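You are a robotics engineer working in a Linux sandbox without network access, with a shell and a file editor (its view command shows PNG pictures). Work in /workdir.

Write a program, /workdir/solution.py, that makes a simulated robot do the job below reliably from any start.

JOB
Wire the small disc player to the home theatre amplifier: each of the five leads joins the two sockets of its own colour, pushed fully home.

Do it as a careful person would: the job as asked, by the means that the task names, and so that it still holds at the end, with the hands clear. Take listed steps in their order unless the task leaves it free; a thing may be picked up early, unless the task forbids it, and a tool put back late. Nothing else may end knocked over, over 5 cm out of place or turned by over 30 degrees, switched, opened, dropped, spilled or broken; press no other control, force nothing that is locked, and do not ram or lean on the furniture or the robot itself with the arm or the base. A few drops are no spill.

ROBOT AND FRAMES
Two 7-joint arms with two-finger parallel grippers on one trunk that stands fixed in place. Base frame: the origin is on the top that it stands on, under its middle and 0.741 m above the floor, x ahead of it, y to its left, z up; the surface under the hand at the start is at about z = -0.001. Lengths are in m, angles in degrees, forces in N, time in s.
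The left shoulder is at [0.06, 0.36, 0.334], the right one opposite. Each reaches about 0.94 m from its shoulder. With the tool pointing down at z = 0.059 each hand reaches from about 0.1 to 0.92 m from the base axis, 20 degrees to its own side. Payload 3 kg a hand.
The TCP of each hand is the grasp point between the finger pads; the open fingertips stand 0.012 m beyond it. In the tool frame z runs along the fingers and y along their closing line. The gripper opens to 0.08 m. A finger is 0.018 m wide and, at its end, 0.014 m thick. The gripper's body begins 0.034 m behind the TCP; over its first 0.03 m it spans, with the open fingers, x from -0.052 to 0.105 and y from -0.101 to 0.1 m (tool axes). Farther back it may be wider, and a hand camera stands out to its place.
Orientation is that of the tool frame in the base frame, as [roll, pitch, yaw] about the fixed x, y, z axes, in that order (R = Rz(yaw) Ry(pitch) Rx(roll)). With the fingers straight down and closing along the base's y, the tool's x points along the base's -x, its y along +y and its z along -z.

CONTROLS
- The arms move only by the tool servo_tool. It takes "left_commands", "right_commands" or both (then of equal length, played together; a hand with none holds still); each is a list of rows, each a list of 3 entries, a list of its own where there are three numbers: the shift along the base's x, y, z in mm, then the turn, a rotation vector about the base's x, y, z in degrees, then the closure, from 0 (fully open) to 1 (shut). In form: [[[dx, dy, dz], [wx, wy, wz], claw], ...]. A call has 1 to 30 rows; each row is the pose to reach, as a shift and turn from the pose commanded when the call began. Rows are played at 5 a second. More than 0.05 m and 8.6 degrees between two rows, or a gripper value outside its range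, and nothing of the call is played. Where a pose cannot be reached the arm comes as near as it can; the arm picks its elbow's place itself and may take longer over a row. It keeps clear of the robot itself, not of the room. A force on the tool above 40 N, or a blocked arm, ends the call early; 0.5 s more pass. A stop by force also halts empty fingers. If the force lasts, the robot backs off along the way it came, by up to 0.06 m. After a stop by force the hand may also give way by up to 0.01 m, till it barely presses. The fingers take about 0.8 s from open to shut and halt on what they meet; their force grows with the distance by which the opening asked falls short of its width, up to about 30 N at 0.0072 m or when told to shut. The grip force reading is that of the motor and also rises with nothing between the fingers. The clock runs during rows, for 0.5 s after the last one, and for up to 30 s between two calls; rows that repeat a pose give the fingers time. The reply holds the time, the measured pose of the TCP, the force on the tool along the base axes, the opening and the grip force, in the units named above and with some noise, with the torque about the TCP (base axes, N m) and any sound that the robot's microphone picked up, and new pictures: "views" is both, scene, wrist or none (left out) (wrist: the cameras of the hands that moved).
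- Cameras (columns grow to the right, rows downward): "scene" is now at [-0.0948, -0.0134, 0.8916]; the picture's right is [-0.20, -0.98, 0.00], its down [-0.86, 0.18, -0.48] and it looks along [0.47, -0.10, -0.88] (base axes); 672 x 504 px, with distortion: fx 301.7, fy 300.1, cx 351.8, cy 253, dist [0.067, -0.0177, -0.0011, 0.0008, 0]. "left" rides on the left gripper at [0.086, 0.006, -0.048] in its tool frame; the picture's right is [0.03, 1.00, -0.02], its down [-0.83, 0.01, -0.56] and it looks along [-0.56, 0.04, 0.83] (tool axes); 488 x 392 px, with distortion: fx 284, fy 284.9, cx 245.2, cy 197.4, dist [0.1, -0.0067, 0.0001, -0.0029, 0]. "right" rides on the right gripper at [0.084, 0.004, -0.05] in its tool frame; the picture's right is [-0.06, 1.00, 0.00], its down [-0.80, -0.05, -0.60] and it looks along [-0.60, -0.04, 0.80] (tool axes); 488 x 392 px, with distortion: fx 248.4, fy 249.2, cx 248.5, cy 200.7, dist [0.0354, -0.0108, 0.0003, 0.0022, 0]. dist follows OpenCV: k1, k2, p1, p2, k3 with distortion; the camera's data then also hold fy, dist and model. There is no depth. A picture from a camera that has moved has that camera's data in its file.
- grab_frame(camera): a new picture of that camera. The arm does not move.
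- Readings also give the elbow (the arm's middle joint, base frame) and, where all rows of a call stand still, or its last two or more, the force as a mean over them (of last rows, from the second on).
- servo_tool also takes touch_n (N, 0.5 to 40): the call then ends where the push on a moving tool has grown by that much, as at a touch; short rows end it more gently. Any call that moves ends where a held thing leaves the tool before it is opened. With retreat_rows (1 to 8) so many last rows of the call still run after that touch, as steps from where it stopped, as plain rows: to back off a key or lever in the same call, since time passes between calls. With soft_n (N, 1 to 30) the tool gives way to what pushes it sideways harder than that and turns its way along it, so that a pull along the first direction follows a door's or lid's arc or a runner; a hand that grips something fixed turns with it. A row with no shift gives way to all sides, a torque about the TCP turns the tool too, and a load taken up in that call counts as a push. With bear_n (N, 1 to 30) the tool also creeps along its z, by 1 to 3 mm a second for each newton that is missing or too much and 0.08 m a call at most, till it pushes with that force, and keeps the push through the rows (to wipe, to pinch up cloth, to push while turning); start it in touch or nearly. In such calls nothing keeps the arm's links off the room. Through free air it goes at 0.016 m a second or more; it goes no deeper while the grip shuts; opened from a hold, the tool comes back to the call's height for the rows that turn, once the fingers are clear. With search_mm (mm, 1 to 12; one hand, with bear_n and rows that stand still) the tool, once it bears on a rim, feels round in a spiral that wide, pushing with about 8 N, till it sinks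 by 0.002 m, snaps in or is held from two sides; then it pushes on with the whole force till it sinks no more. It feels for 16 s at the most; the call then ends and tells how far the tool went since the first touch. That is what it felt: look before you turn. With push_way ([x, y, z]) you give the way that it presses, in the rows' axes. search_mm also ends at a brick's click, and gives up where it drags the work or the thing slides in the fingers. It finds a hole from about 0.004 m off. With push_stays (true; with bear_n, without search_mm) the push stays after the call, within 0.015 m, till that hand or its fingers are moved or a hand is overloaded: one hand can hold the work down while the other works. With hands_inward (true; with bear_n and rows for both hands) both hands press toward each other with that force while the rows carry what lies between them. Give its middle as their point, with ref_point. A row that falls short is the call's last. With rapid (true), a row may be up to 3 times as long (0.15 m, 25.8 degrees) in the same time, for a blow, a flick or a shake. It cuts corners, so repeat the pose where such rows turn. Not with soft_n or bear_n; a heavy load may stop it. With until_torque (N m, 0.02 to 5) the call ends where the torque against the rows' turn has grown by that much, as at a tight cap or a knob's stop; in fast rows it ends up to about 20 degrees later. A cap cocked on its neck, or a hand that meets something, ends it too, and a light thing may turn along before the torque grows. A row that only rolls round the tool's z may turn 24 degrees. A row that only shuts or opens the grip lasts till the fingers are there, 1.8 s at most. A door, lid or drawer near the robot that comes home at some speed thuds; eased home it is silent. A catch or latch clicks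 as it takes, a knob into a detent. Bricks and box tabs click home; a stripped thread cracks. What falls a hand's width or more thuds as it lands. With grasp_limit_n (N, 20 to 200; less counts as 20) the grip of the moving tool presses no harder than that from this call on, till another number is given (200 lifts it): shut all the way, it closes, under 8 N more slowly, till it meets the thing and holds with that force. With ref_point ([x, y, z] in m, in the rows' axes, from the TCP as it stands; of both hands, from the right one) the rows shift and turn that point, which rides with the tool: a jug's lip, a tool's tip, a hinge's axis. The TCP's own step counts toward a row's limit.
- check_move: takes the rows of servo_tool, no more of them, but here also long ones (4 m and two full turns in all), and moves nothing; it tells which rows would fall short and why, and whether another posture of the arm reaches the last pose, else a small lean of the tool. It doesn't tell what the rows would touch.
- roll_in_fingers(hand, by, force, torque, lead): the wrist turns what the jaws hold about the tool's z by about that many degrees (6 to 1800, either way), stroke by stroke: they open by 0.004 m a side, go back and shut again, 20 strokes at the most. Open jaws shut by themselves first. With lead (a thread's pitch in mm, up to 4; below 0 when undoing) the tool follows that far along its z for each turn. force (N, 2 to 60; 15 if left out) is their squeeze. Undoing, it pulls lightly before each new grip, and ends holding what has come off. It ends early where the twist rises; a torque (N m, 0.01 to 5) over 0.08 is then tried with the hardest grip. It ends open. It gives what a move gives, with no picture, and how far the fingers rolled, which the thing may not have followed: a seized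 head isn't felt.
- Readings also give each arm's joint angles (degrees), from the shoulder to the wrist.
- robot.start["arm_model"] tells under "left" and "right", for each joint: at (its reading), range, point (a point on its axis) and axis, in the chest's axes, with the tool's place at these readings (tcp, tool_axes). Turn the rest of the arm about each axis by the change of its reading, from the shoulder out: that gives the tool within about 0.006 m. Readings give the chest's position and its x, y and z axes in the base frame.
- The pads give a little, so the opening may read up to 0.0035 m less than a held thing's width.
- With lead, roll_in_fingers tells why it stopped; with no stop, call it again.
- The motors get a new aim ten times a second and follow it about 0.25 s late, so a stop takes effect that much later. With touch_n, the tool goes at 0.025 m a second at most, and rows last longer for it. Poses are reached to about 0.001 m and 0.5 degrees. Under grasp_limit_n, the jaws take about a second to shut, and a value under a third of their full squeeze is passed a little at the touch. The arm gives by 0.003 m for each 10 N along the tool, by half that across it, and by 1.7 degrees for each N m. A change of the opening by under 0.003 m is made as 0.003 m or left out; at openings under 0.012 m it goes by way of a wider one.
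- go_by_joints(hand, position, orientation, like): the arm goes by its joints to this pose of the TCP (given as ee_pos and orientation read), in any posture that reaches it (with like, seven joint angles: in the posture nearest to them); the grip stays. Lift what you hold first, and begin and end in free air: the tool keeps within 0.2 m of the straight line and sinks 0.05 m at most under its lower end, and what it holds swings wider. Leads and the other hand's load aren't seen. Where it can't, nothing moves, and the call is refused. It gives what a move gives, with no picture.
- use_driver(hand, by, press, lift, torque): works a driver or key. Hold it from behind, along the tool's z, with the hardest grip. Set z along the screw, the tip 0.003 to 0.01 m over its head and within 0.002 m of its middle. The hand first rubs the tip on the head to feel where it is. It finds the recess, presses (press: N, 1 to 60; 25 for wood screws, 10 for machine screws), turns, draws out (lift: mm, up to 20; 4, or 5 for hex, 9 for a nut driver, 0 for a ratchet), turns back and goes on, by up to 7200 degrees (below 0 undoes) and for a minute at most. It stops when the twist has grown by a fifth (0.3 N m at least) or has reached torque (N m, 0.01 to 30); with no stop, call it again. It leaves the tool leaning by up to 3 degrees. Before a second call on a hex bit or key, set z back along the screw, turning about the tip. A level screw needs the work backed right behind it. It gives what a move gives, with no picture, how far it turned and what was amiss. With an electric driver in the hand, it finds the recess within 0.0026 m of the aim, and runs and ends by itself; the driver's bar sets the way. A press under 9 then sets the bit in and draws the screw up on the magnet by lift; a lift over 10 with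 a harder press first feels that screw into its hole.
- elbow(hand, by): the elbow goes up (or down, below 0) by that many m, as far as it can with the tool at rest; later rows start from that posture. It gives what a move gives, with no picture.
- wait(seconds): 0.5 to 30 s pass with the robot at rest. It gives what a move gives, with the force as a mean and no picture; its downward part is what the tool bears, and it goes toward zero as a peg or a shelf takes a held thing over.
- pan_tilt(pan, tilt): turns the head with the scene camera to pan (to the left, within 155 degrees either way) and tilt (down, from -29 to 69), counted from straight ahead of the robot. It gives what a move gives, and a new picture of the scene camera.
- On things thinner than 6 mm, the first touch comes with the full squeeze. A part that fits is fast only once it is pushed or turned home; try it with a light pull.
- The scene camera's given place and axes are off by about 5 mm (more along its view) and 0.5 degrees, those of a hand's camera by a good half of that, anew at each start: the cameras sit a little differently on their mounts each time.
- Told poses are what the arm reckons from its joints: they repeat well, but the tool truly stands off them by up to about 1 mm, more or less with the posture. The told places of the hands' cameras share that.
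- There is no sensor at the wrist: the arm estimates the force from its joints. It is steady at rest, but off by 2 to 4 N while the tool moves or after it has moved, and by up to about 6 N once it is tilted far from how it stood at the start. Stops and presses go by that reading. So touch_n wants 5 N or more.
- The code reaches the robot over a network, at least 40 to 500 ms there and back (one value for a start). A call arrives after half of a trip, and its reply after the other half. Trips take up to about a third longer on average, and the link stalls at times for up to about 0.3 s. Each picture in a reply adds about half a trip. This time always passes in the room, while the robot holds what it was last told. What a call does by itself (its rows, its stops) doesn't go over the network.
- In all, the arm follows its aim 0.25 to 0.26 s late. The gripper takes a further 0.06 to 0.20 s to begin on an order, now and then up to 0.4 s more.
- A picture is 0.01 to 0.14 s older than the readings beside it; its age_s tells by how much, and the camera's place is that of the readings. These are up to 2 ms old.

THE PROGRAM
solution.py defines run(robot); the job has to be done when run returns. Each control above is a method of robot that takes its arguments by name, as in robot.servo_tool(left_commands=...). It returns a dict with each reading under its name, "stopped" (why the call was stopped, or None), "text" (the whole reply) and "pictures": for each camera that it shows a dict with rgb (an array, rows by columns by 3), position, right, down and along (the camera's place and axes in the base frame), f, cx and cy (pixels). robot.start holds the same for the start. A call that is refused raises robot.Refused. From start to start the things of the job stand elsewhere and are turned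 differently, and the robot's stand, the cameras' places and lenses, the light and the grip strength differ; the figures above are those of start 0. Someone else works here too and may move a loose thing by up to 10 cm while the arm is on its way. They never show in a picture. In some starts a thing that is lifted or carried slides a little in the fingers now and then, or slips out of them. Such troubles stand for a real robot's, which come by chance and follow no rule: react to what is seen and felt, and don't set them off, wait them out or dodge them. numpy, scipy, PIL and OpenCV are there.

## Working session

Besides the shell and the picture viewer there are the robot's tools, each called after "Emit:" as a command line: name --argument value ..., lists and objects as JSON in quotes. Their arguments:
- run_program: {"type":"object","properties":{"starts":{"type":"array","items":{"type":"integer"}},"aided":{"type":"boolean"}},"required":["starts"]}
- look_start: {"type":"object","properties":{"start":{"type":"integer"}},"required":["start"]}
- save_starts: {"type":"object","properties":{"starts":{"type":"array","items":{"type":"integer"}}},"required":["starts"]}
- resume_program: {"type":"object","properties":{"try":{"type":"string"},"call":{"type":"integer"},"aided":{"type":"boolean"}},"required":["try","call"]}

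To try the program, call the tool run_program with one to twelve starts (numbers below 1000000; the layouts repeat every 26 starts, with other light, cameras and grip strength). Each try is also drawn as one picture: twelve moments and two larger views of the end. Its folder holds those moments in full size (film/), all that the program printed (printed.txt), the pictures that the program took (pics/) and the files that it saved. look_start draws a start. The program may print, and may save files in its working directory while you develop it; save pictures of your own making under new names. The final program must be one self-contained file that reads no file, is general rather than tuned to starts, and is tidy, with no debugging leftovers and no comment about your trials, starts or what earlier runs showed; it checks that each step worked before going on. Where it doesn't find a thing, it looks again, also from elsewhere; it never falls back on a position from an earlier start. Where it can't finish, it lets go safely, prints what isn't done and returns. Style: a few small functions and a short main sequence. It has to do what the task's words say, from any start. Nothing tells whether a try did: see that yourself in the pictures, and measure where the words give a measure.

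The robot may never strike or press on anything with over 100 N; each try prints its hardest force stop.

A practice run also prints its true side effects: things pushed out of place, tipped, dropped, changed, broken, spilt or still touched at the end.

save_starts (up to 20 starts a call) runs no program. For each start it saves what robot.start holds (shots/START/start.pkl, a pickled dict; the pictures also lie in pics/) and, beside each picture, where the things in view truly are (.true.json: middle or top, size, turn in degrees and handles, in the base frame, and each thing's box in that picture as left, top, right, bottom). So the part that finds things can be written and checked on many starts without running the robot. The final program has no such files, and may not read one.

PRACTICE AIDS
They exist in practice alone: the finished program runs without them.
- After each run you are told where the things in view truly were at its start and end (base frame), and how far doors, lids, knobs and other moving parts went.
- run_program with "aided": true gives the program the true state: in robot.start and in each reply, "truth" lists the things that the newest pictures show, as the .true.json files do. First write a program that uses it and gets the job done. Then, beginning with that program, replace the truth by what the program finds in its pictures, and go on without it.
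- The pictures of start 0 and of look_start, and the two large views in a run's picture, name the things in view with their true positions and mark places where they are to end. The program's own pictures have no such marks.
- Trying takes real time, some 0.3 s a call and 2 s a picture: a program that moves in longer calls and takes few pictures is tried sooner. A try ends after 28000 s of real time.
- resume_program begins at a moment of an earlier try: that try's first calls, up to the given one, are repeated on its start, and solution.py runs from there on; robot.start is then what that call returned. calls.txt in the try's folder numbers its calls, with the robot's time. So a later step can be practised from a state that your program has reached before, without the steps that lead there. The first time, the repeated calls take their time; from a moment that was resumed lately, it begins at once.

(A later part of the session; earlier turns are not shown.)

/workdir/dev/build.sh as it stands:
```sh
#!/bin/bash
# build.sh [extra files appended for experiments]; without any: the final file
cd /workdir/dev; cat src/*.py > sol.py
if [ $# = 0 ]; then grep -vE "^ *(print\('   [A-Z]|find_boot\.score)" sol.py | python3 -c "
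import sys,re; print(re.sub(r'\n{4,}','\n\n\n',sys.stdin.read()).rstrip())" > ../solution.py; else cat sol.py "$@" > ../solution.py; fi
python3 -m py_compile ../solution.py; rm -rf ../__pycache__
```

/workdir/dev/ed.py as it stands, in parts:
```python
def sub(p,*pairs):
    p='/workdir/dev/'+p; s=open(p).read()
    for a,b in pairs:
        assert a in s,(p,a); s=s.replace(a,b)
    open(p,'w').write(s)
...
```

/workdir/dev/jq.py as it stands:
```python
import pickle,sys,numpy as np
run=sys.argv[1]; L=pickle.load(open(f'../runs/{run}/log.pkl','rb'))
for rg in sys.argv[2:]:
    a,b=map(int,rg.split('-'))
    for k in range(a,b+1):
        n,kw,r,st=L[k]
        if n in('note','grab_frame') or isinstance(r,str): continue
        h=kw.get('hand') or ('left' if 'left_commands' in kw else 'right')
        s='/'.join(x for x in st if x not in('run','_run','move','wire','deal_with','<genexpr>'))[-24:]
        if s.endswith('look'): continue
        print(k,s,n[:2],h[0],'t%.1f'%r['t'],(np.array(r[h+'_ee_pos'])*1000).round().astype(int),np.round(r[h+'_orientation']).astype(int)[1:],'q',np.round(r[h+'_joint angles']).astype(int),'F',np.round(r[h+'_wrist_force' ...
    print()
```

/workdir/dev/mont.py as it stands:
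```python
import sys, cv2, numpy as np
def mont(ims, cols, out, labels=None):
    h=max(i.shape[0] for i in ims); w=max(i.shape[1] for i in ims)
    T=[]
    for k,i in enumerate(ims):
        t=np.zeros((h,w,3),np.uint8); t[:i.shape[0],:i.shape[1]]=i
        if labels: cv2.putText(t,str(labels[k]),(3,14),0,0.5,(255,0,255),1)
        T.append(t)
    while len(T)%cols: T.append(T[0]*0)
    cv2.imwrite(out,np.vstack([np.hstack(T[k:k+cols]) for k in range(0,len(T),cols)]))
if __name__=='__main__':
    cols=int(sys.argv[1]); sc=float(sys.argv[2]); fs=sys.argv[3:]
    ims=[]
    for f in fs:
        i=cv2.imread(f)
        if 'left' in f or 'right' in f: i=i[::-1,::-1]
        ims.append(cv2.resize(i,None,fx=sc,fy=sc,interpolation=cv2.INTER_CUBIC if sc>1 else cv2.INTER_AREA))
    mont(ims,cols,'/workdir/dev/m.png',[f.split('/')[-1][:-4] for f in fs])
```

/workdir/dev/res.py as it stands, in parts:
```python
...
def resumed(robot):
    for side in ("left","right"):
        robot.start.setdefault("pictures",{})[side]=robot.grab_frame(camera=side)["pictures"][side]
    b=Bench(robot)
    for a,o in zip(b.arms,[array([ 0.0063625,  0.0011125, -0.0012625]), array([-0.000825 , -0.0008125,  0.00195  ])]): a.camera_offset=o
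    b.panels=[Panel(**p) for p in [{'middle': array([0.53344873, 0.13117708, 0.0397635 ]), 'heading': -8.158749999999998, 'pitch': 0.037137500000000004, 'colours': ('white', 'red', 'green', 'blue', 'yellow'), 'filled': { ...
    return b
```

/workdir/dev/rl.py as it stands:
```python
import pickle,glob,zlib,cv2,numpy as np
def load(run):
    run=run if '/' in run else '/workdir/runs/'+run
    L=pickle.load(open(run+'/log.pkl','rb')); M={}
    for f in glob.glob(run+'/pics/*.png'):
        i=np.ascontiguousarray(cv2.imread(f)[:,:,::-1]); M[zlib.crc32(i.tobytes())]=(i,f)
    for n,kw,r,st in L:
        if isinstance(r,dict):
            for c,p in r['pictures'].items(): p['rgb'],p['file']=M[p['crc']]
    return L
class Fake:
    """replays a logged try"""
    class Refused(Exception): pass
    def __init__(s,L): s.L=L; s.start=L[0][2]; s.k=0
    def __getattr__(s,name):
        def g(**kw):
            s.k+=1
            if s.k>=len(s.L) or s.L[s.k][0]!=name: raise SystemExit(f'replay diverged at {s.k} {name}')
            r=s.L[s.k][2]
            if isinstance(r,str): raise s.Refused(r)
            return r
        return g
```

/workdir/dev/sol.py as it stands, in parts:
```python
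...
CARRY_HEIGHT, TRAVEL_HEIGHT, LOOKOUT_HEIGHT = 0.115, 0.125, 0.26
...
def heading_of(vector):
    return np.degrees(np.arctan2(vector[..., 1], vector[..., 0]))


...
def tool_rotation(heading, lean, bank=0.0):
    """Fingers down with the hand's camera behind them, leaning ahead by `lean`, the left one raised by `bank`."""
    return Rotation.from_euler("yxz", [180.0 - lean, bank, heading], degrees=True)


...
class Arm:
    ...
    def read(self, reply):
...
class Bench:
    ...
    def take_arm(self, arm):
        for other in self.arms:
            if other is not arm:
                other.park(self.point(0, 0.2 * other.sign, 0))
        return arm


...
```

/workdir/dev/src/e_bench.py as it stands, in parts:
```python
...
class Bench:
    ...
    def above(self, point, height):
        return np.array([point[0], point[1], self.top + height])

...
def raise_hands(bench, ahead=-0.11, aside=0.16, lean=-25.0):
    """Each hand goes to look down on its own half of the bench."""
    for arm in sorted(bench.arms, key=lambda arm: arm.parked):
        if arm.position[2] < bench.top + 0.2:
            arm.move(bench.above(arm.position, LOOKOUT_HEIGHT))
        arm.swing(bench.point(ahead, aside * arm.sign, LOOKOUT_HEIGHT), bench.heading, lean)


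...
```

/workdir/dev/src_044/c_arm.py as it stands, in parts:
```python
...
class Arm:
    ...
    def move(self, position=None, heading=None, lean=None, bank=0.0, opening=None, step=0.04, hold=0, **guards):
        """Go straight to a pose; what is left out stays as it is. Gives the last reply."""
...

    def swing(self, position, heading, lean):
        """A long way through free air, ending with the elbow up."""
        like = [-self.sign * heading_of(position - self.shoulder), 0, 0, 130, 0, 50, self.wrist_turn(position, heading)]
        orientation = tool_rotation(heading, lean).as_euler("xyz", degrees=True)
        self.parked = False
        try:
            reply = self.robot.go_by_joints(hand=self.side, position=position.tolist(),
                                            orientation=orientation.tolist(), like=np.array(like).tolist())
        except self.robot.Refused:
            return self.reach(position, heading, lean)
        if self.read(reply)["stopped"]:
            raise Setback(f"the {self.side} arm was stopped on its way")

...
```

```bash
cd /workdir/dev && python3 t10.py 046_start134:3,4,5,6,7,9,10,12,13 2>&1 | tail -3; python3 jq.py 034_start67 1200-1212;  python3 jq.py 035_start107 693-704
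```

```text
134:3 white 0.7 False right 0.0 2+0s | 134:4 white 0.7 False right 0.0 2+0s | 134:5 red 0.6 True right 0.0 1+0s | 134:6 red 3.0 True right 0 1+0s | 134:7 red 3.6 False left 0 1+0s | 134:9 red 4.6 False right 0 1+0s | 134:10 red 3.3 False right 0 1+0s | 134:12 red 3.3 False right 0 1+0s | 134:13 red 5.8 False right 0.0 1+0s | 1200 insert/push se r t1897.5 [ 533 -354   41] [  18 -167] q [  -8   28   19  132  106   -8 -113] F [-19  -3  -1] g11  
1201 insert/push se r t1898.3 [ 533 -354   41] [  19 -167] q [  -5   28   16  132  109   -6 -115] F [-2 -3 -2] g11  
1202 let_go se r t1899.7 [ 534 -352   41] [  19 -167] q [  -5   28   16  132  108   -6 -114] F [-1 -1  1] g19  
1203 let_go se r t1901.1 [ 521 -355  118] [  19 -167] q [ -46   29   58  132  116  -25 -130] F [0 1 0] g19  
1204 let_go se r t1902.8 [ 521 -355  118] [  19 -167] q [ -46   29   58  132  116  -25 -131] F [0 0 0] g79  
1205 sh_home/face_panel/reach se r t1904.2 [ 496 -347  117] [   5 -167] q [ -17   26   22  119  164  -33 -176] F [ 0 -1  1] g79  
1208 survey/raise_hands/swing go r t1910.0 [ 437 -351  253] [ -25 -167] q [ -7  -9  10 138  -3  75  -9] F [ 0  1 -1] g79  
1209 survey/raise_hands/swing go l t1913.2 [364 -40 253] [ -25 -166] q [ 35   5  11 124  22  66  48] F [-1  0  1] g80  

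693 insert/push se r t1132.8 [ 466 -299   41] [  13 -157] q [ -13   27   32  140  108  -13 -118] F [-14  -6  -1] g10  
694 insert/push se r t1133.7 [ 466 -299   41] [  13 -157] q [ -10   26   29  140  108  -11 -116] F [-2 -3 -3] g10  
695 let_go se r t1134.8 [ 466 -298   42] [  14 -157] q [  -5   25   25  141  108   -9 -116] F [-1  1  0] g18  
696 let_go se r t1136.3 [ 454 -303  115] [  14 -157] q [ -45   25   64  140  124  -25 -138] F [-2  0  0] g18  
697 let_go se r t1137.8 [ 455 -303  115] [  14 -157] q [ -46   26   65  139  124  -25 -138] F [-1  1  0] g80  
698 sh_home/face_panel/reach se r t1139.1 [ 407 -279  117] [   0 -157] q [ -18   21   37  132  156  -33 -165] F [-2  1 -1] g80  
701 survey/raise_hands/swing go r t1142.7 [ 494 -269  109] [  19 -138] q [ -24   20   46  137  121  -15 -148] F [0 4 7] g80  stopped  passed its limit at 103 N (
702 survey/raise_hands/swing go r t1146.8 [ 380 -283  251] [ -25 -152] q [  3 -17  13 147  -2  74 -12] F [-1  0  0] g80  
703 survey/raise_hands/swing go l t1149.7 [232   1 251] [ -25 -152] q [ 76 -18 -20 151  24  51  69] F [-2  1  0] g80  
```

View /workdir/dev/m.png

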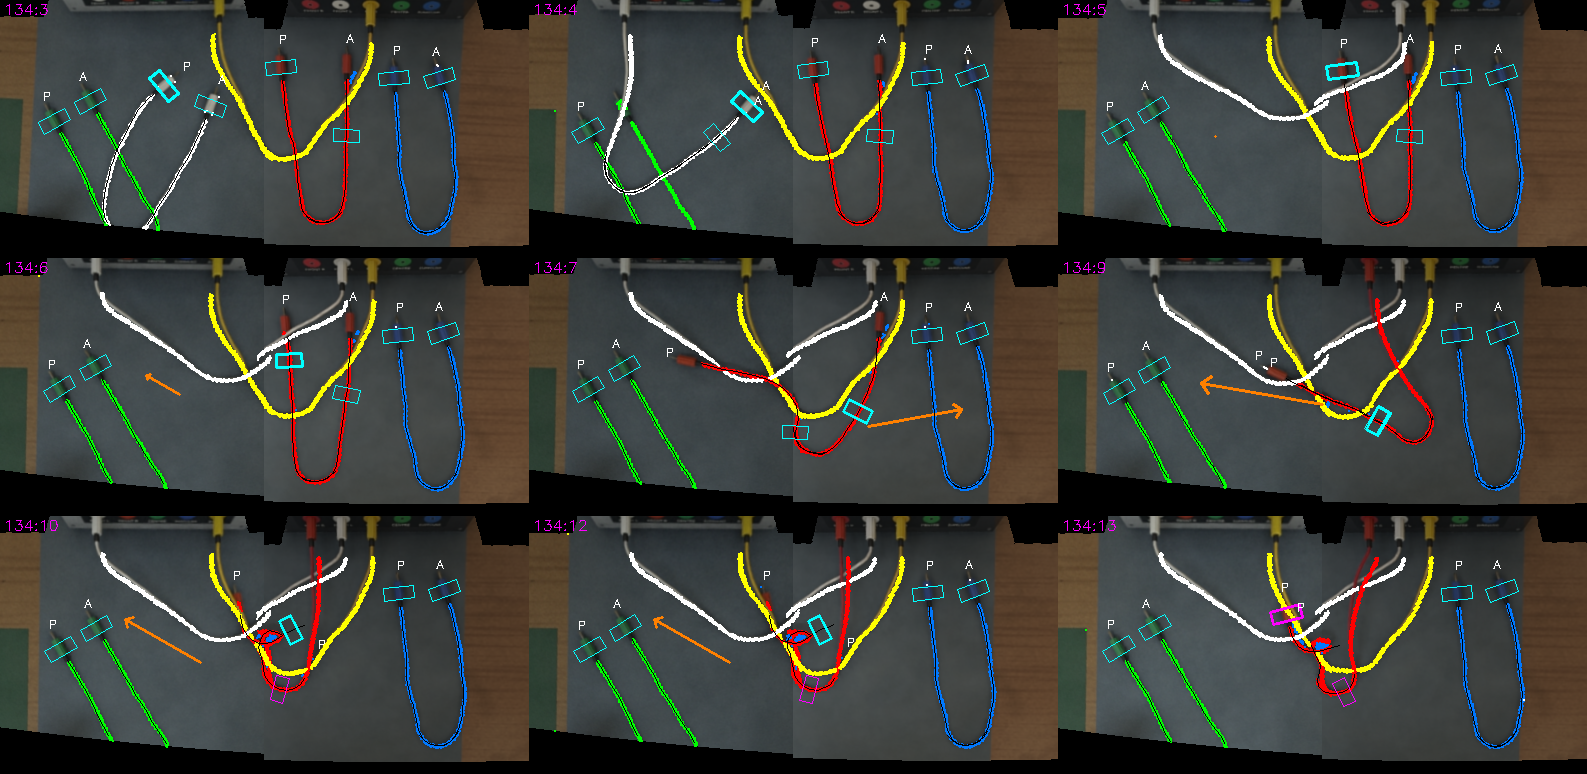

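```bash
cd /workdir/dev && cp -r src src_046 && cat ed.py mkres.py x6.py && python3 - <<'E'
from ed import *
sub('src/c_arm.py','''    def swing(self, position, heading, lean):''','''    def rise(self, height):
        """Go straight up; where the wrist meets its stop on the way, go on leaning ahead."""
        goal = np.array([*self.position[:2], height])
        for attitude in ((), (heading_of(goal - self.shoulder), 50.0)):
            if self.position[2] < height - 0.04:
                self.move(goal, *attitude)

    def swing(self, position, heading, lean):''')
sub('src/e_bench.py','''        if arm.position[2] < bench.top + 0.2:
            arm.move(bench.above(arm.position, LOOKOUT_HEIGHT))
''','''        arm.rise(bench.top + LOOKOUT_HEIGHT)
''')
E
grep -n "rise(" src/*.py; sed -n '478,484p' ../runs/046_start131/calls.txt | cut -c1-200
```

```text
def sub(p,*pairs):
    p='/workdir/dev/'+p; s=open(p).read()
    for a,b in pairs:
        assert a in s,(p,a); s=s.replace(a,b)
    open(p,'w').write(s)
def between(p,a,b,new):
    p='/workdir/dev/'+p; s=open(p).read(); i=s.index(a); j=s.index(b,i) if b else len(s); open(p,'w').write(s[:i]+new+s[j:])
# mkres.py run k(log index of the last call before a survey or pick): writes res.py with resumed(robot) -> bench
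import sys,rl,numpy as np
from sol import *
run,k=sys.argv[1],int(sys.argv[2])
L=rl.load(run); b=Bench(rl.Fake(L)); N=[x[3] for x in L[:k] if x[0]=='note'][-1] if sys.argv[3:] else [x[3] for x in L[k:] if x[0]=='note'][0]
print('call',k-sum(x[0]=='note' for x in L[:k]),'t',L[k][2].get('t'))
np.set_printoptions(precision=8,legacy='1.25')
open('res.py','w').write(f'''
from numpy import array
def resumed(robot):
    for side in ("left","right"):
        robot.start.setdefault("pictures",{{}})[side]=robot.grab_frame(camera=side)["pictures"][side]
    b=Bench(robot)
    for a,o in zip(b.arms,{[a.camera_offset for a in b.arms]!r}): a.camera_offset=o
    b.panels=[Panel(**p) for p in {[{**p,'home':set(p['filled'])} for p in N['panels']]!r}]; b.top={N['top']!r}
    return b
''')
def run(robot):
    global MOST_STEPS
    MOST_STEPS=4
    b=resumed(robot); wire(b)
478 771.9 s go_by_joints
479 772.6 s servo_tool
480 772.7 s grab_frame
481 774.7 s servo_tool
482 777.8 s servo_tool
483 781.8 s servo_tool
484 782.8 s servo_toolTraceback (most recent call last):
  File "<stdin>", line 2, in <module>
  File "/workdir/dev/ed.py", line 3, in sub
    for a,b in pairs:
        ^^^
ValueError: too many values to unpack (expected 2)
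```

```bash
cd /workdir/dev && python3 - <<'E'
from ed import *
sub('src/c_arm.py',('''    def swing(self, position, heading, lean):''','''    def rise(self, height):
        """Go straight up; where the wrist meets its stop on the way, go on leaning ahead."""
        goal = np.array([*self.position[:2], height])
        for attitude in ((), (heading_of(goal - self.shoulder), 50.0)):
            if self.position[2] < height - 0.04:
                self.move(goal, *attitude)

    def swing(self, position, heading, lean):'''))
sub('src/e_bench.py',('''        if arm.position[2] < bench.top + 0.2:
            arm.move(bench.above(arm.position, LOOKOUT_HEIGHT))
''','''        arm.rise(bench.top + LOOKOUT_HEIGHT)
'''))
E
cat > x15.py <<'E'
def run(robot):
    b=resumed(robot)
    for a in b.arms: a.parked=a.position[2]>0.5
    raise_hands(b)
E
python3 mkres.py 035_start107 698 prev; python3 mkres.py 046_start131 479 prev; ./build.sh res.py x15.py dbg2.py dbg.py; grep -E "^46[5-9] " ../runs/046_start131/calls.txt
```

```text
call 681 t 1139.1
call 467 t 752.1
465 750.5 s servo_tool
466 752.1 s servo_tool
467 752.9 s servo_tool
468 755.3 s go_by_joints
469 756.7 s servo_tool
```

Emit:
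resume_program --try "046_start131" --call 466

```text
start 131: the program ran to its end; ended at 756 s after 5 calls; force stops 0; side effects: none; picture: runs/047_start131/film.png
truly, at the start (base frame, m): green signal lead middle [0.333, 0.255, -0.006]; green signal plug middle [0.47, 0.243, -0.003], turned 83.0 degrees; green signal plug middle [0.447, 0.217, -0.003], turned 82.0 degrees; white signal lead middle [0.245, 0.099, -0.005]; white signal plug middle [0.4, 0.136, -0.003], turned 86.0 degrees; white signal plug middle [0.336, 0.016, -0.003], turned 87.0 degrees; yellow signal lead middle [0.309, 0.03, -0.006]; yellow signal plug middle [0.441, 0.026, -0.003], turned 76.0 degrees; yellow signal plug middle [0.427, -0.03, -0.003], turned 76.0 degrees; red signal lead middle [0.242, -0.131, -0.006]; red signal plug middle [0.319, -0.033, -0.003], turned 110.0 degrees; red signal plug middle [0.386, -0.116, -0.003], turned 98.0 degrees; blue signal lead middle [0.266, -0.315, -0.006]; blue signal plug middle [0.342, -0.245, -0.003], turned 107.0 degrees; blue signal plug middle [0.394, -0.245, -0.003], turned 143.0 degrees; home theatre amplifier middle [0.549, -0.161, 0.04], turned -102.0 degrees
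truly, at the end (base frame, m): green signal lead middle [0.314, 0.135, 0.003]; green signal plug middle [0.498, 0.127, 0.032], turned 82.0 degrees; green signal plug middle [0.257, -0.022, -0.002], turned 15.0 degrees; white signal lead middle [0.386, 0.067, 0.011]; white signal plug middle [0.509, 0.203, 0.032], turned 82.0 degrees; white signal plug middle [0.457, -0.103, 0.032], turned 78.0 degrees; yellow signal lead middle [0.377, -0.03, 0.03]; yellow signal plug middle [0.486, 0.051, 0.032], turned 82.0 degrees; yellow signal plug middle [0.449, -0.14, 0.032], turned 78.0 degrees; red signal lead middle [0.295, -0.049, 0.004]; red signal plug middle [0.294, 0.087, -0.003], turned 119.0 degrees; red signal plug middle [0.465, -0.065, 0.032], turned 78.0 degrees; blue signal lead middle [0.266, -0.315, -0.006]; blue signal plug middle [0.342, -0.245, -0.003], turned 107.0 degrees; blue signal plug middle [0.394, -0.245, -0.003], turned 143.0 degrees; home theatre amplifier middle [0.55, -0.162, 0.04], turned -102.0 degrees
```

```bash
cd /workdir/dev && python3 jq.py 047_start131 0-6; cut -c1-200 ../runs/047_start131/log.txt
```

```text
0  st r t749.3 [ 553 -164  584] [  75 -158] q [ 14 -26  -3 138 -55 -12  50] F [ 0  0 -3] g80  
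3 raise_hands/rise se l t751.0 [ 294 -126  253] [  1 111] q [ 98   4 -32 127  -4  48  -1] F [1 0 0] g80  
4 raise_hands/swing go l t753.4 [403 168 252] [-25 170] q [ 41  -6 -14 136   5  74  14] F [ 1  1 -1] g80  
5 raise_hands/swing go r t756.1 [ 345 -147  252] [-25 170] q [ 46 -16 -16 147  13  68  35] F [-2  1  2] g80  
#0  start r t749.3 p[0.5527, -0.1639, 0.5841] o[-179.9, 74.9, -158.4] F[-0.1, 0.0, -2.6] g0.08  
#1 grab_frame left
#2 grab_frame right
#3 raise_hands/rise servo l t751.0 p[0.2943, -0.1261, 0.2528] o[174.8, 0.9, 111.3] F[0.7, -0.1, 0.3] g0.08  
#4 raise_hands/swing go_by l t753.4 p[0.4026, 0.1683, 0.252] o[179.9, -25.0, 169.8] F[1.0, 1.2, -1.4] g0.08  
#5 raise_hands/swing go_by r t756.1 p[0.3453, -0.1466, 0.2518] o[180.0, -24.9, 169.6] F[-1.9, 1.2, 1.9] g0.08  Traceback (most recent call last):
  File "/workdir/dev/jq.py", line 6, in <module>
    n,kw,r,st=L[k]
              ~^^^
IndexError: list index out of range
```

```bash
cd /workdir/dev && cat > x15.py <<'E'
def run(robot):
    b=resumed(robot)
    raise_hands(b)
    for k,p,h,like in ((0,(0.2557,-0.0919),-90.3,[50,35,20,107,160,-20,-180]),(1,(0.36,-0.279),23,[-18,21,37,132,156,-20,-165]),(0,(0.33,-0.11),-35,[62,37,3,99,160,-20,-138])):
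        a=b.take_arm(b.arms[k]); p=np.array([*p,0.25])
        a.swing(p,h,30.)
        a.read(robot.go_by_joints(hand=a.side,position=p.tolist(),orientation=tool_rotation(h,22.).as_euler("xyz",degrees=True).tolist(),like=like))
        a.move(b.above(p,0.09),h,8.0,touch_n=10)
        raise_hands(b)
E
python3 mkres.py 046_start131 24; ./build.sh res.py x15.py dbg2.py dbg.py
```

```text
call 23 t 34.1
```

Emit:
resume_program --try "046_start131" --call 20

```text
start 131: the program crashed; ended at 61 s after 13 calls; force stops 0; side effects: none; picture: runs/048_start131/film.png
truly, at the start (base frame, m): green signal lead middle [0.333, 0.255, -0.006]; green signal plug middle [0.47, 0.243, -0.003], turned 83.0 degrees; green signal plug middle [0.447, 0.217, -0.003], turned 82.0 degrees; white signal lead middle [0.245, 0.099, -0.005]; white signal plug middle [0.4, 0.136, -0.003], turned 86.0 degrees; white signal plug middle [0.336, 0.016, -0.003], turned 87.0 degrees; yellow signal lead middle [0.309, 0.03, -0.006]; yellow signal plug middle [0.441, 0.026, -0.003], turned 76.0 degrees; yellow signal plug middle [0.427, -0.03, -0.003], turned 76.0 degrees; red signal lead middle [0.242, -0.131, -0.006]; red signal plug middle [0.319, -0.033, -0.003], turned 110.0 degrees; red signal plug middle [0.386, -0.116, -0.003], turned 98.0 degrees; blue signal lead middle [0.266, -0.315, -0.006]; blue signal plug middle [0.342, -0.245, -0.003], turned 107.0 degrees; blue signal plug middle [0.394, -0.245, -0.003], turned 143.0 degrees; home theatre amplifier middle [0.549, -0.161, 0.04], turned -102.0 degrees
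truly, at the end (base frame, m): green signal lead middle [0.333, 0.255, -0.006]; green signal plug middle [0.47, 0.243, -0.003], turned 83.0 degrees; green signal plug middle [0.447, 0.217, -0.003], turned 82.0 degrees; white signal lead middle [0.245, 0.099, -0.005]; white signal plug middle [0.4, 0.136, -0.003], turned 86.0 degrees; white signal plug middle [0.336, 0.016, -0.003], turned 87.0 degrees; yellow signal lead middle [0.309, 0.03, -0.006]; yellow signal plug middle [0.441, 0.026, -0.003], turned 76.0 degrees; yellow signal plug middle [0.427, -0.03, -0.003], turned 76.0 degrees; red signal lead middle [0.242, -0.131, -0.006]; red signal plug middle [0.319, -0.033, -0.003], turned 110.0 degrees; red signal plug middle [0.386, -0.116, -0.003], turned 98.0 degrees; blue signal lead middle [0.266, -0.315, -0.006]; blue signal plug middle [0.342, -0.245, -0.003], turned 107.0 degrees; blue signal plug middle [0.394, -0.245, -0.003], turned 143.0 degrees; home theatre amplifier middle [0.549, -0.161, 0.04], turned -102.0 degrees

Traceback (most recent call last):
  File "solution.py", line 1311, in run
    try: _run(_Spy(robot))
         ~~~~^^^^^^^^^^^^^
  File "solution.py", line 1258, in run
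    a.swing(p,h,30.)
    ~~~~~~~^^^^^^^^^
  File "solution.py", line 377, in swing
    raise Setback(f"the {self.side} arm was stopped on its way")
<run_path>.Setback: the right arm was stopped on its way
```

```bash
cd /workdir/dev && python3 jq.py 048_start131 0-40 2>/dev/null
```

```text
0  st r t28.4 [ 343 -146  250] [-25 170] q [ 43 -16 -14 147  13  69  34] F [-1  0  1] g80  
3 raise_hands/swing go l t29.5 [399 167 252] [-25 170] q [ 35  -7  -9 136   6  74  14] F [ 1  0 -1] g80  
4 raise_hands/swing go r t30.2 [ 345 -148  252] [-25 170] q [ 43 -16 -14 147  13  69  33] F [-3  1  1] g80  
5 take_arm/park/swing go r t32.9 [ 553 -165  584] [  75 -158] q [ 14 -26  -4 137 -61 -12  56] F [-1 -1 -3] g80  
6 swing go l t35.4 [256 -92 250] [30 90] q [ 83 -10 -14 151  41  13 -59] F [-1  1  0] g80  
7  go l t39.1 [256 -92 250] [22 90] q [-19 -60  78 142  85  68 -79] F [-1 -1  0] g80  
8  se l t47.9 [255 -92  81] [ 8 90] q [ 33  21  28 142 -24  14  -8] F [0 0 0] g80  
9 raise_hands/rise se l t49.4 [254 -92 253] [ 8 90] q [ 19  -9  48 140  16  40 -36] F [ 0  0 -1] g80  
10 raise_hands/swing go l t51.9 [399 167 252] [-25 170] q [ 37  -7 -10 137   6  74  14] F [ 0 -1 -1] g80  
11 raise_hands/swing go r t54.7 [ 345 -149  252] [-25 170] q [ 46 -16 -16 147  12  69  34] F [-2 -1  1] g80  
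12 take_arm/park/swing go l t57.5 [555 172 584] [ 75 159] q [ 13 -26  -4 138 -59 -12  54] F [-1 -1  0] g80  
13 swing go r t61.4 [ 462 -138  326] [  35 -179] q [ 50 -27 -20 156  81  15 -60] F [-2  1  0] g80  stopped the arm was blocked (forearm
```

```bash
cd /workdir/dev; grep "^#13" ../runs/048_start131/log.txt | cut -c1-330; cat > x15.py <<'E'
def run(robot):
    b=resumed(robot)
    raise_hands(b)
    for k,p,h in ((0,(0.263,-0.0102),-77.4),(0,(0.263,-0.0102),-45),(1,(0.40,-0.28),35),(1,(0.40,-0.28),-5)):
        a=b.take_arm(b.arms[k]); p=np.array([*p,0.25])
        a.swing(b.above(p,0.125),h,14.)
        a.move(b.above(p,0.05),h,22.0,touch_n=10)
        a.move(b.above(p,0.05),h,18.0,touch_n=10)
        a.move(b.above(p,0.115),h,14.0,step=0.012)
        a.read(robot.elbow(hand=a.side,by=0.2))
        a.move(b.above(p,0.115),h,0.0,step=0.012)
        raise_hands(b)
E
./build.sh res.py x15.py dbg2.py dbg.py
```

```text
#13 swing go_by r t61.4 p[0.4616, -0.1375, 0.3255] o[137.8, 34.9, -178.8] F[-1.7, 1.1, 0.5] g0.08  stopped (right hand): the arm was blocked (forearm on something outside); the commanded pose is now the measured one
```

Emit:
resume_program --try "046_start131" --call 20

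```text
start 131: the program ran to its end; ended at 116 s after 45 calls; force stops 0; side effects: none; picture: runs/049_start131/film.png
truly, at the start (base frame, m): green signal lead middle [0.333, 0.255, -0.006]; green signal plug middle [0.47, 0.243, -0.003], turned 83.0 degrees; green signal plug middle [0.447, 0.217, -0.003], turned 82.0 degrees; white signal lead middle [0.245, 0.099, -0.005]; white signal plug middle [0.4, 0.136, -0.003], turned 86.0 degrees; white signal plug middle [0.336, 0.016, -0.003], turned 87.0 degrees; yellow signal lead middle [0.309, 0.03, -0.006]; yellow signal plug middle [0.441, 0.026, -0.003], turned 76.0 degrees; yellow signal plug middle [0.427, -0.03, -0.003], turned 76.0 degrees; red signal lead middle [0.242, -0.131, -0.006]; red signal plug middle [0.319, -0.033, -0.003], turned 110.0 degrees; red signal plug middle [0.386, -0.116, -0.003], turned 98.0 degrees; blue signal lead middle [0.266, -0.315, -0.006]; blue signal plug middle [0.342, -0.245, -0.003], turned 107.0 degrees; blue signal plug middle [0.394, -0.245, -0.003], turned 143.0 degrees; home theatre amplifier middle [0.549, -0.161, 0.04], turned -102.0 degrees
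truly, at the end (base frame, m): green signal lead middle [0.333, 0.255, -0.006]; green signal plug middle [0.47, 0.243, -0.003], turned 83.0 degrees; green signal plug middle [0.447, 0.217, -0.003], turned 82.0 degrees; white signal lead middle [0.245, 0.099, -0.005]; white signal plug middle [0.4, 0.136, -0.003], turned 86.0 degrees; white signal plug middle [0.336, 0.016, -0.003], turned 87.0 degrees; yellow signal lead middle [0.309, 0.03, -0.006]; yellow signal plug middle [0.441, 0.026, -0.003], turned 76.0 degrees; yellow signal plug middle [0.427, -0.03, -0.003], turned 76.0 degrees; red signal lead middle [0.242, -0.131, -0.006]; red signal plug middle [0.319, -0.033, -0.003], turned 110.0 degrees; red signal plug middle [0.386, -0.116, -0.003], turned 98.0 degrees; blue signal lead middle [0.266, -0.315, -0.006]; blue signal plug middle [0.342, -0.245, -0.003], turned 107.0 degrees; blue signal plug middle [0.394, -0.245, -0.003], turned 143.0 degrees; home theatre amplifier middle [0.549, -0.161, 0.04], turned -102.0 degrees
```

```bash
cd /workdir/dev && python3 jq.py 049_start131 5-60 2>/dev/null | grep -v "swing go" | cut -c1-110
```

```text
7  se l t38.9 [263 -10  42] [ 21 102] q [  84   22  -14  142  123    9 -127] F [0 1 0] g80  
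8  se l t39.6 [263 -10  42] [ 18 103] q [  82   22  -10  142  114    6 -118] F [-1 -1 -1] g80  
9  se l t41.5 [263 -11 107] [ 14 102] q [ 86   7 -16 156  49   5 -56] F [ 0  0 -1] g80  
10  el l t42.4 [263 -11 107] [ 14 102] q [ 86   7 -16 156  49   5 -56] F [ 0  0 -1] g80  
11  se l t43.5 [263 -10 107] [  0 103] q [ 96   7 -33 152  10  22 -23] F [0 0 0] g80  
12 raise_hands/rise se l t45.1 [263 -10 252] [  0 103] q [ 95 -18 -34 148 -14  48  -6] F [0 1 0] g80  
17  se l t58.9 [264 -10  42] [ 22 135] q [  16   26   35  144 -120   17  118] F [ 0 -1  0] g80  
18  se l t59.7 [263 -10  42] [ 18 135] q [  18   25   32  144 -108   14  107] F [-1 -1 -1] g80  
19  se l t61.5 [263 -10 107] [ 14 135] q [ 11  10  40 154 -61   9  65] F [0 0 0] g80  
20  el l t62.3 [263 -11 107] [ 14 135] q [ 11  10  40 154 -61   9  66] F [0 0 0] g80  
21  se l t63.5 [262 -10 107] [  0 135] q [ -3  13  60 151 -27  25  35] F [-1  0  0] g80  
22 raise_hands/rise se l t65.3 [262 -10 252] [  0 135] q [  5 -26  56 147  28  52  -5] F [0 0 0] g80  
27  se r t80.1 [ 400 -279   42] [  22 -145] q [  50   17  -28  154  132   15 -141] F [-1 -1  1] g80  
28  se r t80.9 [ 399 -280   41] [  18 -145] q [  49   17  -25  153  125   12 -133] F [0 0 1] g80  
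29  se r t82.7 [ 400 -280  107] [  14 -145] q [ 44  -2 -20 167  58   3 -69] F [-1  0  0] g80  
30  el r t83.5 [ 401 -280  108] [  14 -145] q [ 44  -2 -20 167  58   3 -69] F [-1 -1  1] g80  
31  se r t84.8 [ 400 -280  106] [   0 -145] q [ 24  -3 -12 165  -2  18 -20] F [-1 -1  1] g80  
32 raise_hands/rise se r t86.2 [ 399 -280  253] [   0 -145] q [ 20 -30  -8 160  -5  49 -18] F [ 0 -1  1] g80  
37  se r t99.7 [ 400 -280   60] [ 20 176] q [ -58   21   57  157 -119   20  116] F [-1 -2  1] g80  row 2 the a
38  se r t101.4 [ 402 -282   59] [ 20 176] q [ -54   19   53  157 -120   19  118] F [-1 -1  1] g80  row 1 the 
39  se r t103.0 [ 400 -280  103] [ 14 175] q [-54   1  54 165 -74   2  78] F [-2 -1  1] g80  
40  el r t103.9 [ 400 -280  104] [ 15 175] q [-54   1  54 164 -74   2  79] F [-2 -1  1] g80  
41  se r t105.4 [ 400 -280  104] [ 15 175] q [-54   1  54 164 -74   2  79] F [-1 -1  1] g80  row 1 the arm was
42 raise_hands/rise se r t106.1 [ 400 -280  104] [ 14 175] q [-54   1  54 164 -74   2  79] F [-1 -2  1] g80  r
43 raise_hands/rise se r t109.1 [ 399 -280  208] [  40 -171] q [  27  -25  -29  166 -131    6  117] F [1 2 0] 
```

```bash
cd /workdir/dev && grep -E "^#(3[6-9]|4[0-9]) " ../runs/049_start131/log.txt | cut -c1-260; python3 - <<'E'
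import pickle,glob,collections,re
C=collections.Counter()
for d in sorted(glob.glob('/workdir/runs/0[34]*')):
    try: L=pickle.load(open(d+'/log.pkl','rb'))
    except Exception as e: continue
    if len(L)<500: continue
    for k,(n,kw,r,st) in enumerate(L):
        if isinstance(r,dict) and r.get('stopped') and 'as much as was asked' not in r['stopped']:
            print(d[-12:],k,'/'.join(st[-4:]),re.sub(r'\(the readings.*|; the commanded.*|the force on the tool','',r['stopped'])[8:])
E
```

```text
#36 swing go_by r t96.1 p[0.4003, -0.28, 0.1169] o[179.9, 14.1, 174.9] F[-0.4, 0.4, 1.7] g0.08  
#37  servo r t99.7 p[0.3996, -0.2803, 0.0603] o[-179.6, 19.9, 175.5] F[-1.2, -1.5, 1.1] g0.08  stopped in row 2 (right hand): the arm was blocked (forearm on something outside); the commanded pose is now the measured one
#38  servo r t101.4 p[0.4017, -0.2815, 0.0587] o[-179.1, 20.2, 175.8] F[-0.8, -1.3, 0.7] g0.08  stopped in row 1 (right hand): the arm was blocked (forearm on something outside); the commanded pose is now the measured one
#39  servo r t103.0 p[0.3997, -0.2799, 0.1034] o[-179.8, 14.5, 175.3] F[-1.6, -1.0, 1.3] g0.08  
#40  elbow r t103.9 p[0.4, -0.28, 0.1037] o[-179.8, 14.6, 175.3] F[-1.6, -0.9, 1.0] g0.08  
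#41  servo r t105.4 p[0.3999, -0.28, 0.1037] o[-179.8, 14.6, 175.3] F[-1.0, -1.3, 1.3] g0.08  stopped in row 1 (right hand): the arm was blocked (arm near the robot's body); the commanded pose is now the measured one
#42 raise_hands/rise servo r t106.1 p[0.3999, -0.28, 0.1036] o[-179.8, 14.5, 175.3] F[-0.9, -1.5, 1.4] g0.08  stopped in row 1 (right hand): the arm was blocked (arm near the robot's body); the commanded pose is now the measured one
#43 raise_hands/rise servo r t109.1 p[0.3993, -0.2805, 0.2084] o[-179.0, 39.8, -170.7] F[0.8, 2.5, 0.3] g0.08  stopped in row 6 (right hand): the arm was blocked (forearm on something outside); the commanded pose is now the measured one
#44 raise_hands/swing go_by r t113.2 p[0.3453, -0.1486, 0.2519] o[180.0, -25.1, 170.4] F[0.4, -1.4, 2.5] g0.08  
#45 raise_hands/swing go_by l t116.0 p[0.3986, 0.1669, 0.2522] o[-179.9, -24.9, 170.1] F[0.1, -0.2, -1.8] g0.08  
/031_start27 685 deal_with/lay_down/<genexpr>/move in row 9 (left hand): the held thing left the tool
/031_start29 284 deal_with/insert/reach/move in row 5 (left hand): the held thing left the tool
/031_start29 606 deal_with/lay_down/<genexpr>/move in row 2 (left hand): the held thing left the tool
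/031_start32 646 deal_with/pick_up/press/move in row 19 (left hand):  passed its limit at 40 N 
/032_start41 121 deal_with/lay_down/press/move in row 4 (left hand): the held thing left the tool
/032_start41 561 deal_with/pick_up/reach/move in row 3 (left hand): the held thing left the tool
/032_start41 1176 deal_with/insert/reach/move in row 7 (right hand): the arm was blocked (arm near the robot's body)
/032_start60 515 deal_with/insert/reach/move in row 6 (right hand): the held thing left the tool
/034_start39 1006 deal_with/insert/reach/move in row 9 (left hand):  passed its limit at 40 N 
/034_start67 668 deal_with/pick_up/press/move in row 18 (right hand):  passed its limit at 40 N 
035_start106 356 deal_with/pick_up/press/move in row 17 (right hand):  passed its limit at 40 N 
035_start107 34 deal_with/insert/reach/move in row 7 (right hand): the held thing left the tool
035_start107 701 wire/survey/raise_hands/swing (right hand):  passed its limit at 103 N 
035_start107 891 deal_with/pick_up/reach/move in row 4 (right hand): the held thing left the tool
035_start107 1206 deal_with/lay_down/<genexpr>/move in row 4 (right hand): the held thing left the tool
035_start107 1377 deal_with/insert/reach/move in row 4 (right hand):  passed its limit at 182 N 
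035_start113 640 deal_with/lay_down/press/move in row 12 (right hand):  passed its limit at 40 N 
035_start117 1011 deal_with/pick_up/reach/move in row 1 (right hand):  passed its limit at 40 N 
044_start118 791 deal_with/insert/reach/move in row 7 (left hand): the held thing left the tool
044_start125 1391 deal_with/pick_up/reach/move in row 2 (right hand):  passed its limit at 40 N 
044_start125 1414 deal_with/pick_up/reach/move in row 2 (left hand):  passed its limit at 40 N 
046_start130 16 wire/survey/raise_hands/move in row 4 (left hand): the arm was blocked (arm near the other arm)
046_start130 586 wire/survey/raise_hands/move in row 4 (right hand): the arm was blocked (forearm on something outside)
046_start131 481 wire/survey/raise_hands/swing (left hand):  passed its limit at 64 N 
046_start143 613 deal_with/pick_up/press/move in row 16 (right hand):  passed its limit at 40 N 
```

```bash
cd /workdir/dev && python3 jq.py 046_start130 12-18 | cut -c1-120; python3 jq.py 046_start130 580-589| cut -c1-120; cat > t42.py <<'E'
import rl,numpy as np,sys
from scipy.spatial.transform import Rotation as R
np.set_printoptions(precision=3,suppress=True)
M=rl.load('046_start130')[0][2]['arm_model']
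def fk(h,q):
    J=M[h]['joints'] if 'joints' in M[h] else M[h]
    P=np.array([j['point'] for j in J]+[M[h]['tcp']],float); A=np.array([j['axis'] for j in J],float)
    for i,j in enumerate(J):
        r=R.from_rotvec(A[i]*np.radians(q[i]-j['at'])); P[i+1:]=P[i]+r.apply(P[i+1:]-P[i]); A[i+1:]=r.apply(A[i+1:]) if i<6 else A[i+1:]
    return P+(0,0,0.334),A
if __name__=='__main__':
  print([j['range'] for j in M['right']['joints']])
  for run,k,h in (('046_start130',586,'right'),('048_start131',13,'right'),('049_start131',37,'right'),('049_start131',43,'right'),('049_start131',41,'right'),('049_start131',27,'right'),('049_start131',29,'right')):
    r=rl.load(run)[k][2]; P,A=fk(h,r[h+'_joint angles']); print(run,k,r[h+'_joint angles'],*P[3:])
E
python3 t42.py
```

```text
13 oxes/measure_panel/swing go l t20.3 [ 404 -207  125] [ 14 176] q [ 62  32  -2 107 -19  34  71] F [ 2 -2 -1] g80  
16 survey/raise_hands se l t25.3 [ 404 -207  223] [ 14 176] q [ 62  23  -1 106 -17  44  68] F [ 1 -1 -2] g80  row 4 the 
17 survey/raise_hands/swing go l t27.3 [389 124 258] [-25 176] q [ 45  -6 -14 135  10  74  23] F [-1 -1  2] g80  
18 survey/raise_hands/swing go r t30.3 [ 369 -196  258] [-25 176] q [ 43 -16 -20 145   6  73  25] F [-1  0  2] g80  

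581 shed_cable se r t1068.2 [ 255 -133  124] [  0 136] q [ 78 -18 -37 173 -27  23 111] F [-1  2 -2] g57  
584 let_go se r t1070.4 [ 246 -126  124] [  0 136] q [ 79 -17 -36 173 -26  23 113] F [ 0  1 -2] g57  
585 let_go se r t1071.5 [ 246 -126  124] [  0 136] q [ 79 -17 -36 173 -26  23 112] F [ 0  1 -2] g80  
586 survey/raise_hands se r t1074.2 [ 244 -125  243] [  1 137] q [ 70 -42 -21 168 -18  53 109] F [-2  3  0] g80  row 4 t
587 survey/raise_hands/swing go r t1077.2 [ 372 -197  259] [-25 176] q [ 44 -16 -21 144   6  73  26] F [-1  0  1] g80  
588 survey/raise_hands/swing go l t1080.1 [390 123 259] [-25 177] q [ 44  -6 -14 134  10  74  23] F [-1  1  2] g80  
Traceback (most recent call last):
  File "/workdir/dev/t42.py", line 12, in <module>
    print([j['range'] for j in M['right']['joints']])
                               ~~~~~~~~~~^^^^^^^^^^
KeyError: 'joints'
```

View /workdir/runs/048_start131/film.png

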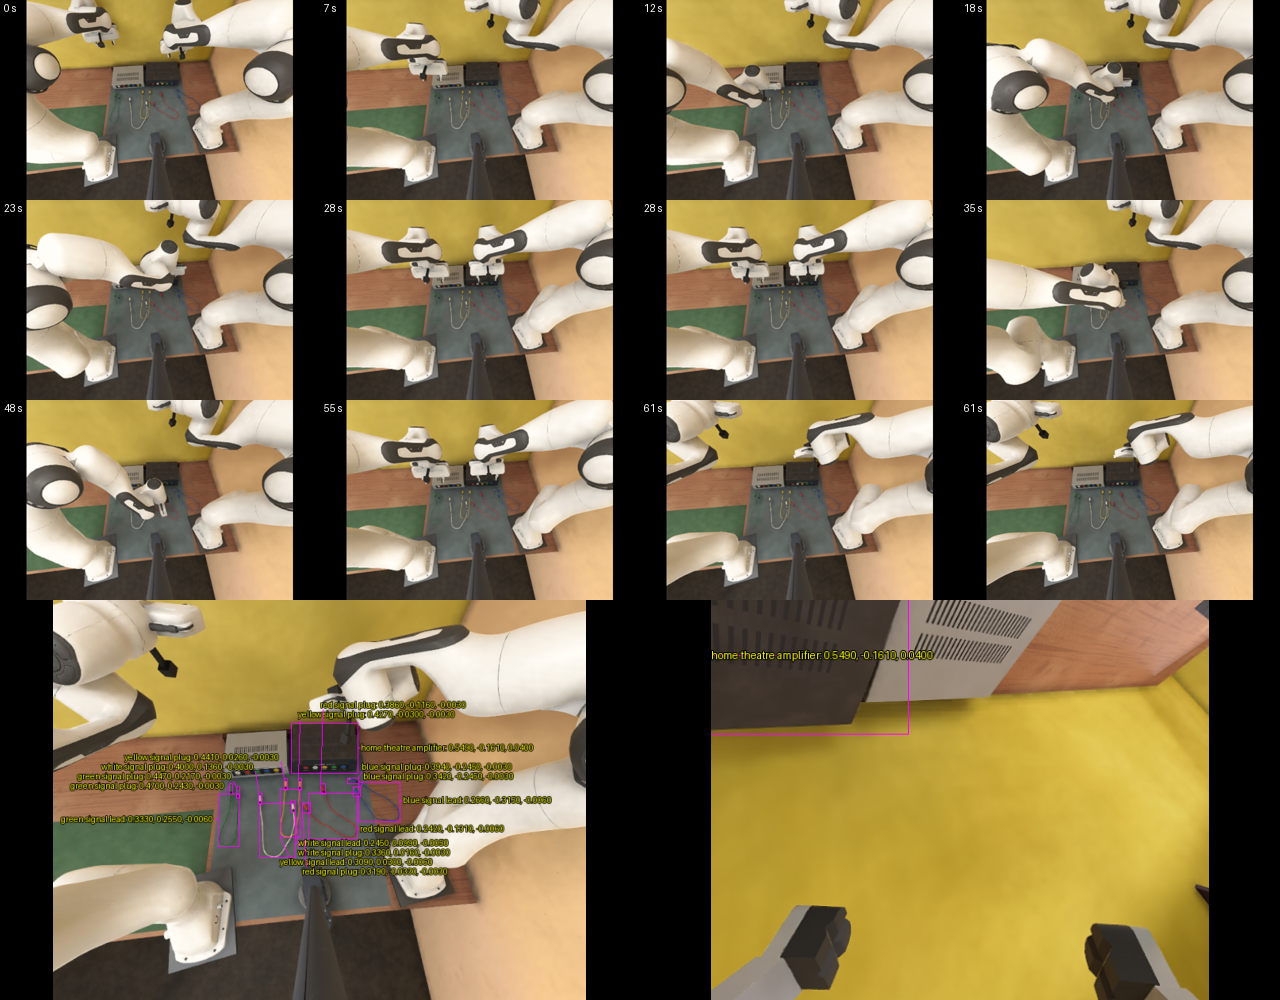

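```bash
cd /workdir/dev && cat > t42.py <<'E'
import rl,numpy as np,sys,glob,collections
np.set_printoptions(precision=3,suppress=True)
for run,k,h in (('046_start130',586,'right'),('048_start131',13,'right'),('049_start131',37,'right'),('049_start131',43,'right'),('049_start131',39,'right')):
    r=rl.load(run)[k][2]; print(run,k,r[h+'_joint angles'][:4],r[h+'_elbow'])
S=collections.defaultdict(list)
for d in sorted(glob.glob('/workdir/runs/0[34]*')):
    try: L=rl.load(d.split('/')[-1])
    except Exception: continue
    if len(L)<500: continue
    for k,(n,kw,r,st) in enumerate(L):
        if isinstance(r,dict) and n in('servo_tool','go_by_joints','elbow'):
            h=kw.get('hand') or ('left' if 'left_commands' in kw else 'right')
            S[h[0],'/'.join([x for x in st if x not in('run','_run','wire','deal_with','<genexpr>','move','look','reach','press','g')][-2:])].append(abs(r[h+'_elbow'][1])-0.36)
for k,v in sorted(S.items()):
    if max(v)>0.045: print(*k,len(v),np.percentile(v,[50,90,99,100]))
E
python3 t42.py
```

```text
046_start130 586 [70.5, -41.5, -20.9, 168.3] [0.0368, -0.513, 0.6221]
048_start131 13 [50.4, -27.0, -19.6, 155.8] [0.034, -0.4351, 0.651]
049_start131 37 [-57.9, 20.7, 56.8, 157.3] [0.2, -0.454, 0.614]
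049_start131 43 [26.8, -24.7, -28.8, 166.1] [0.019, -0.4251, 0.651]
049_start131 39 [-53.7, 0.8, 53.7, 164.6] [0.145, -0.3641, 0.649]
l lay_down 1554 [-0.19  -0.093  0.003  0.097]
l park/swing 805 [0.031 0.044 0.047 0.05 ]
l pick_up 4719 [-0.188 -0.017  0.042  0.06 ]
l push_home/face_panel 587 [-0.172 -0.048  0.028  0.103]
l raise_hands/swing 1820 [-0.002  0.04   0.052  0.061]
l survey 1575 [-0.004  0.04   0.051  0.061]
l survey/raise_hands 267 [-0.109  0.057  0.11   0.149]
r insert 4245 [-0.155 -0.027  0.035  0.094]
r insert/push 2242 [-0.192 -0.037  0.035  0.045]
r insert/seat_in_fingers 475 [-0.112 -0.02   0.045  0.073]
r lay_down 1300 [-0.158 -0.022  0.078  0.172]
r lay_down/flatten 308 [-0.152  0.     0.081  0.095]
r let_go 1765 [-0.111 -0.007  0.062  0.187]
r pick_up 4819 [-0.138  0.008  0.079  0.192]
r pick_up/held_colour 32 [-0.187 -0.011  0.097  0.097]
r pick_up/swing 706 [-0.093 -0.015  0.056  0.188]
r push_home/face_panel 816 [-0.143 -0.024  0.029  0.048]
r raise_hands/swing 1818 [0.008 0.034 0.044 0.055]
r shed_cable 385 [-0.133 -0.044  0.023  0.081]
r shed_cable/laden_side 308 [-0.122 -0.038  0.026  0.08 ]
r survey 1575 [0.007 0.034 0.044 0.055]
r survey/raise_hands 264 [-0.039  0.076  0.137  0.18 ]
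```

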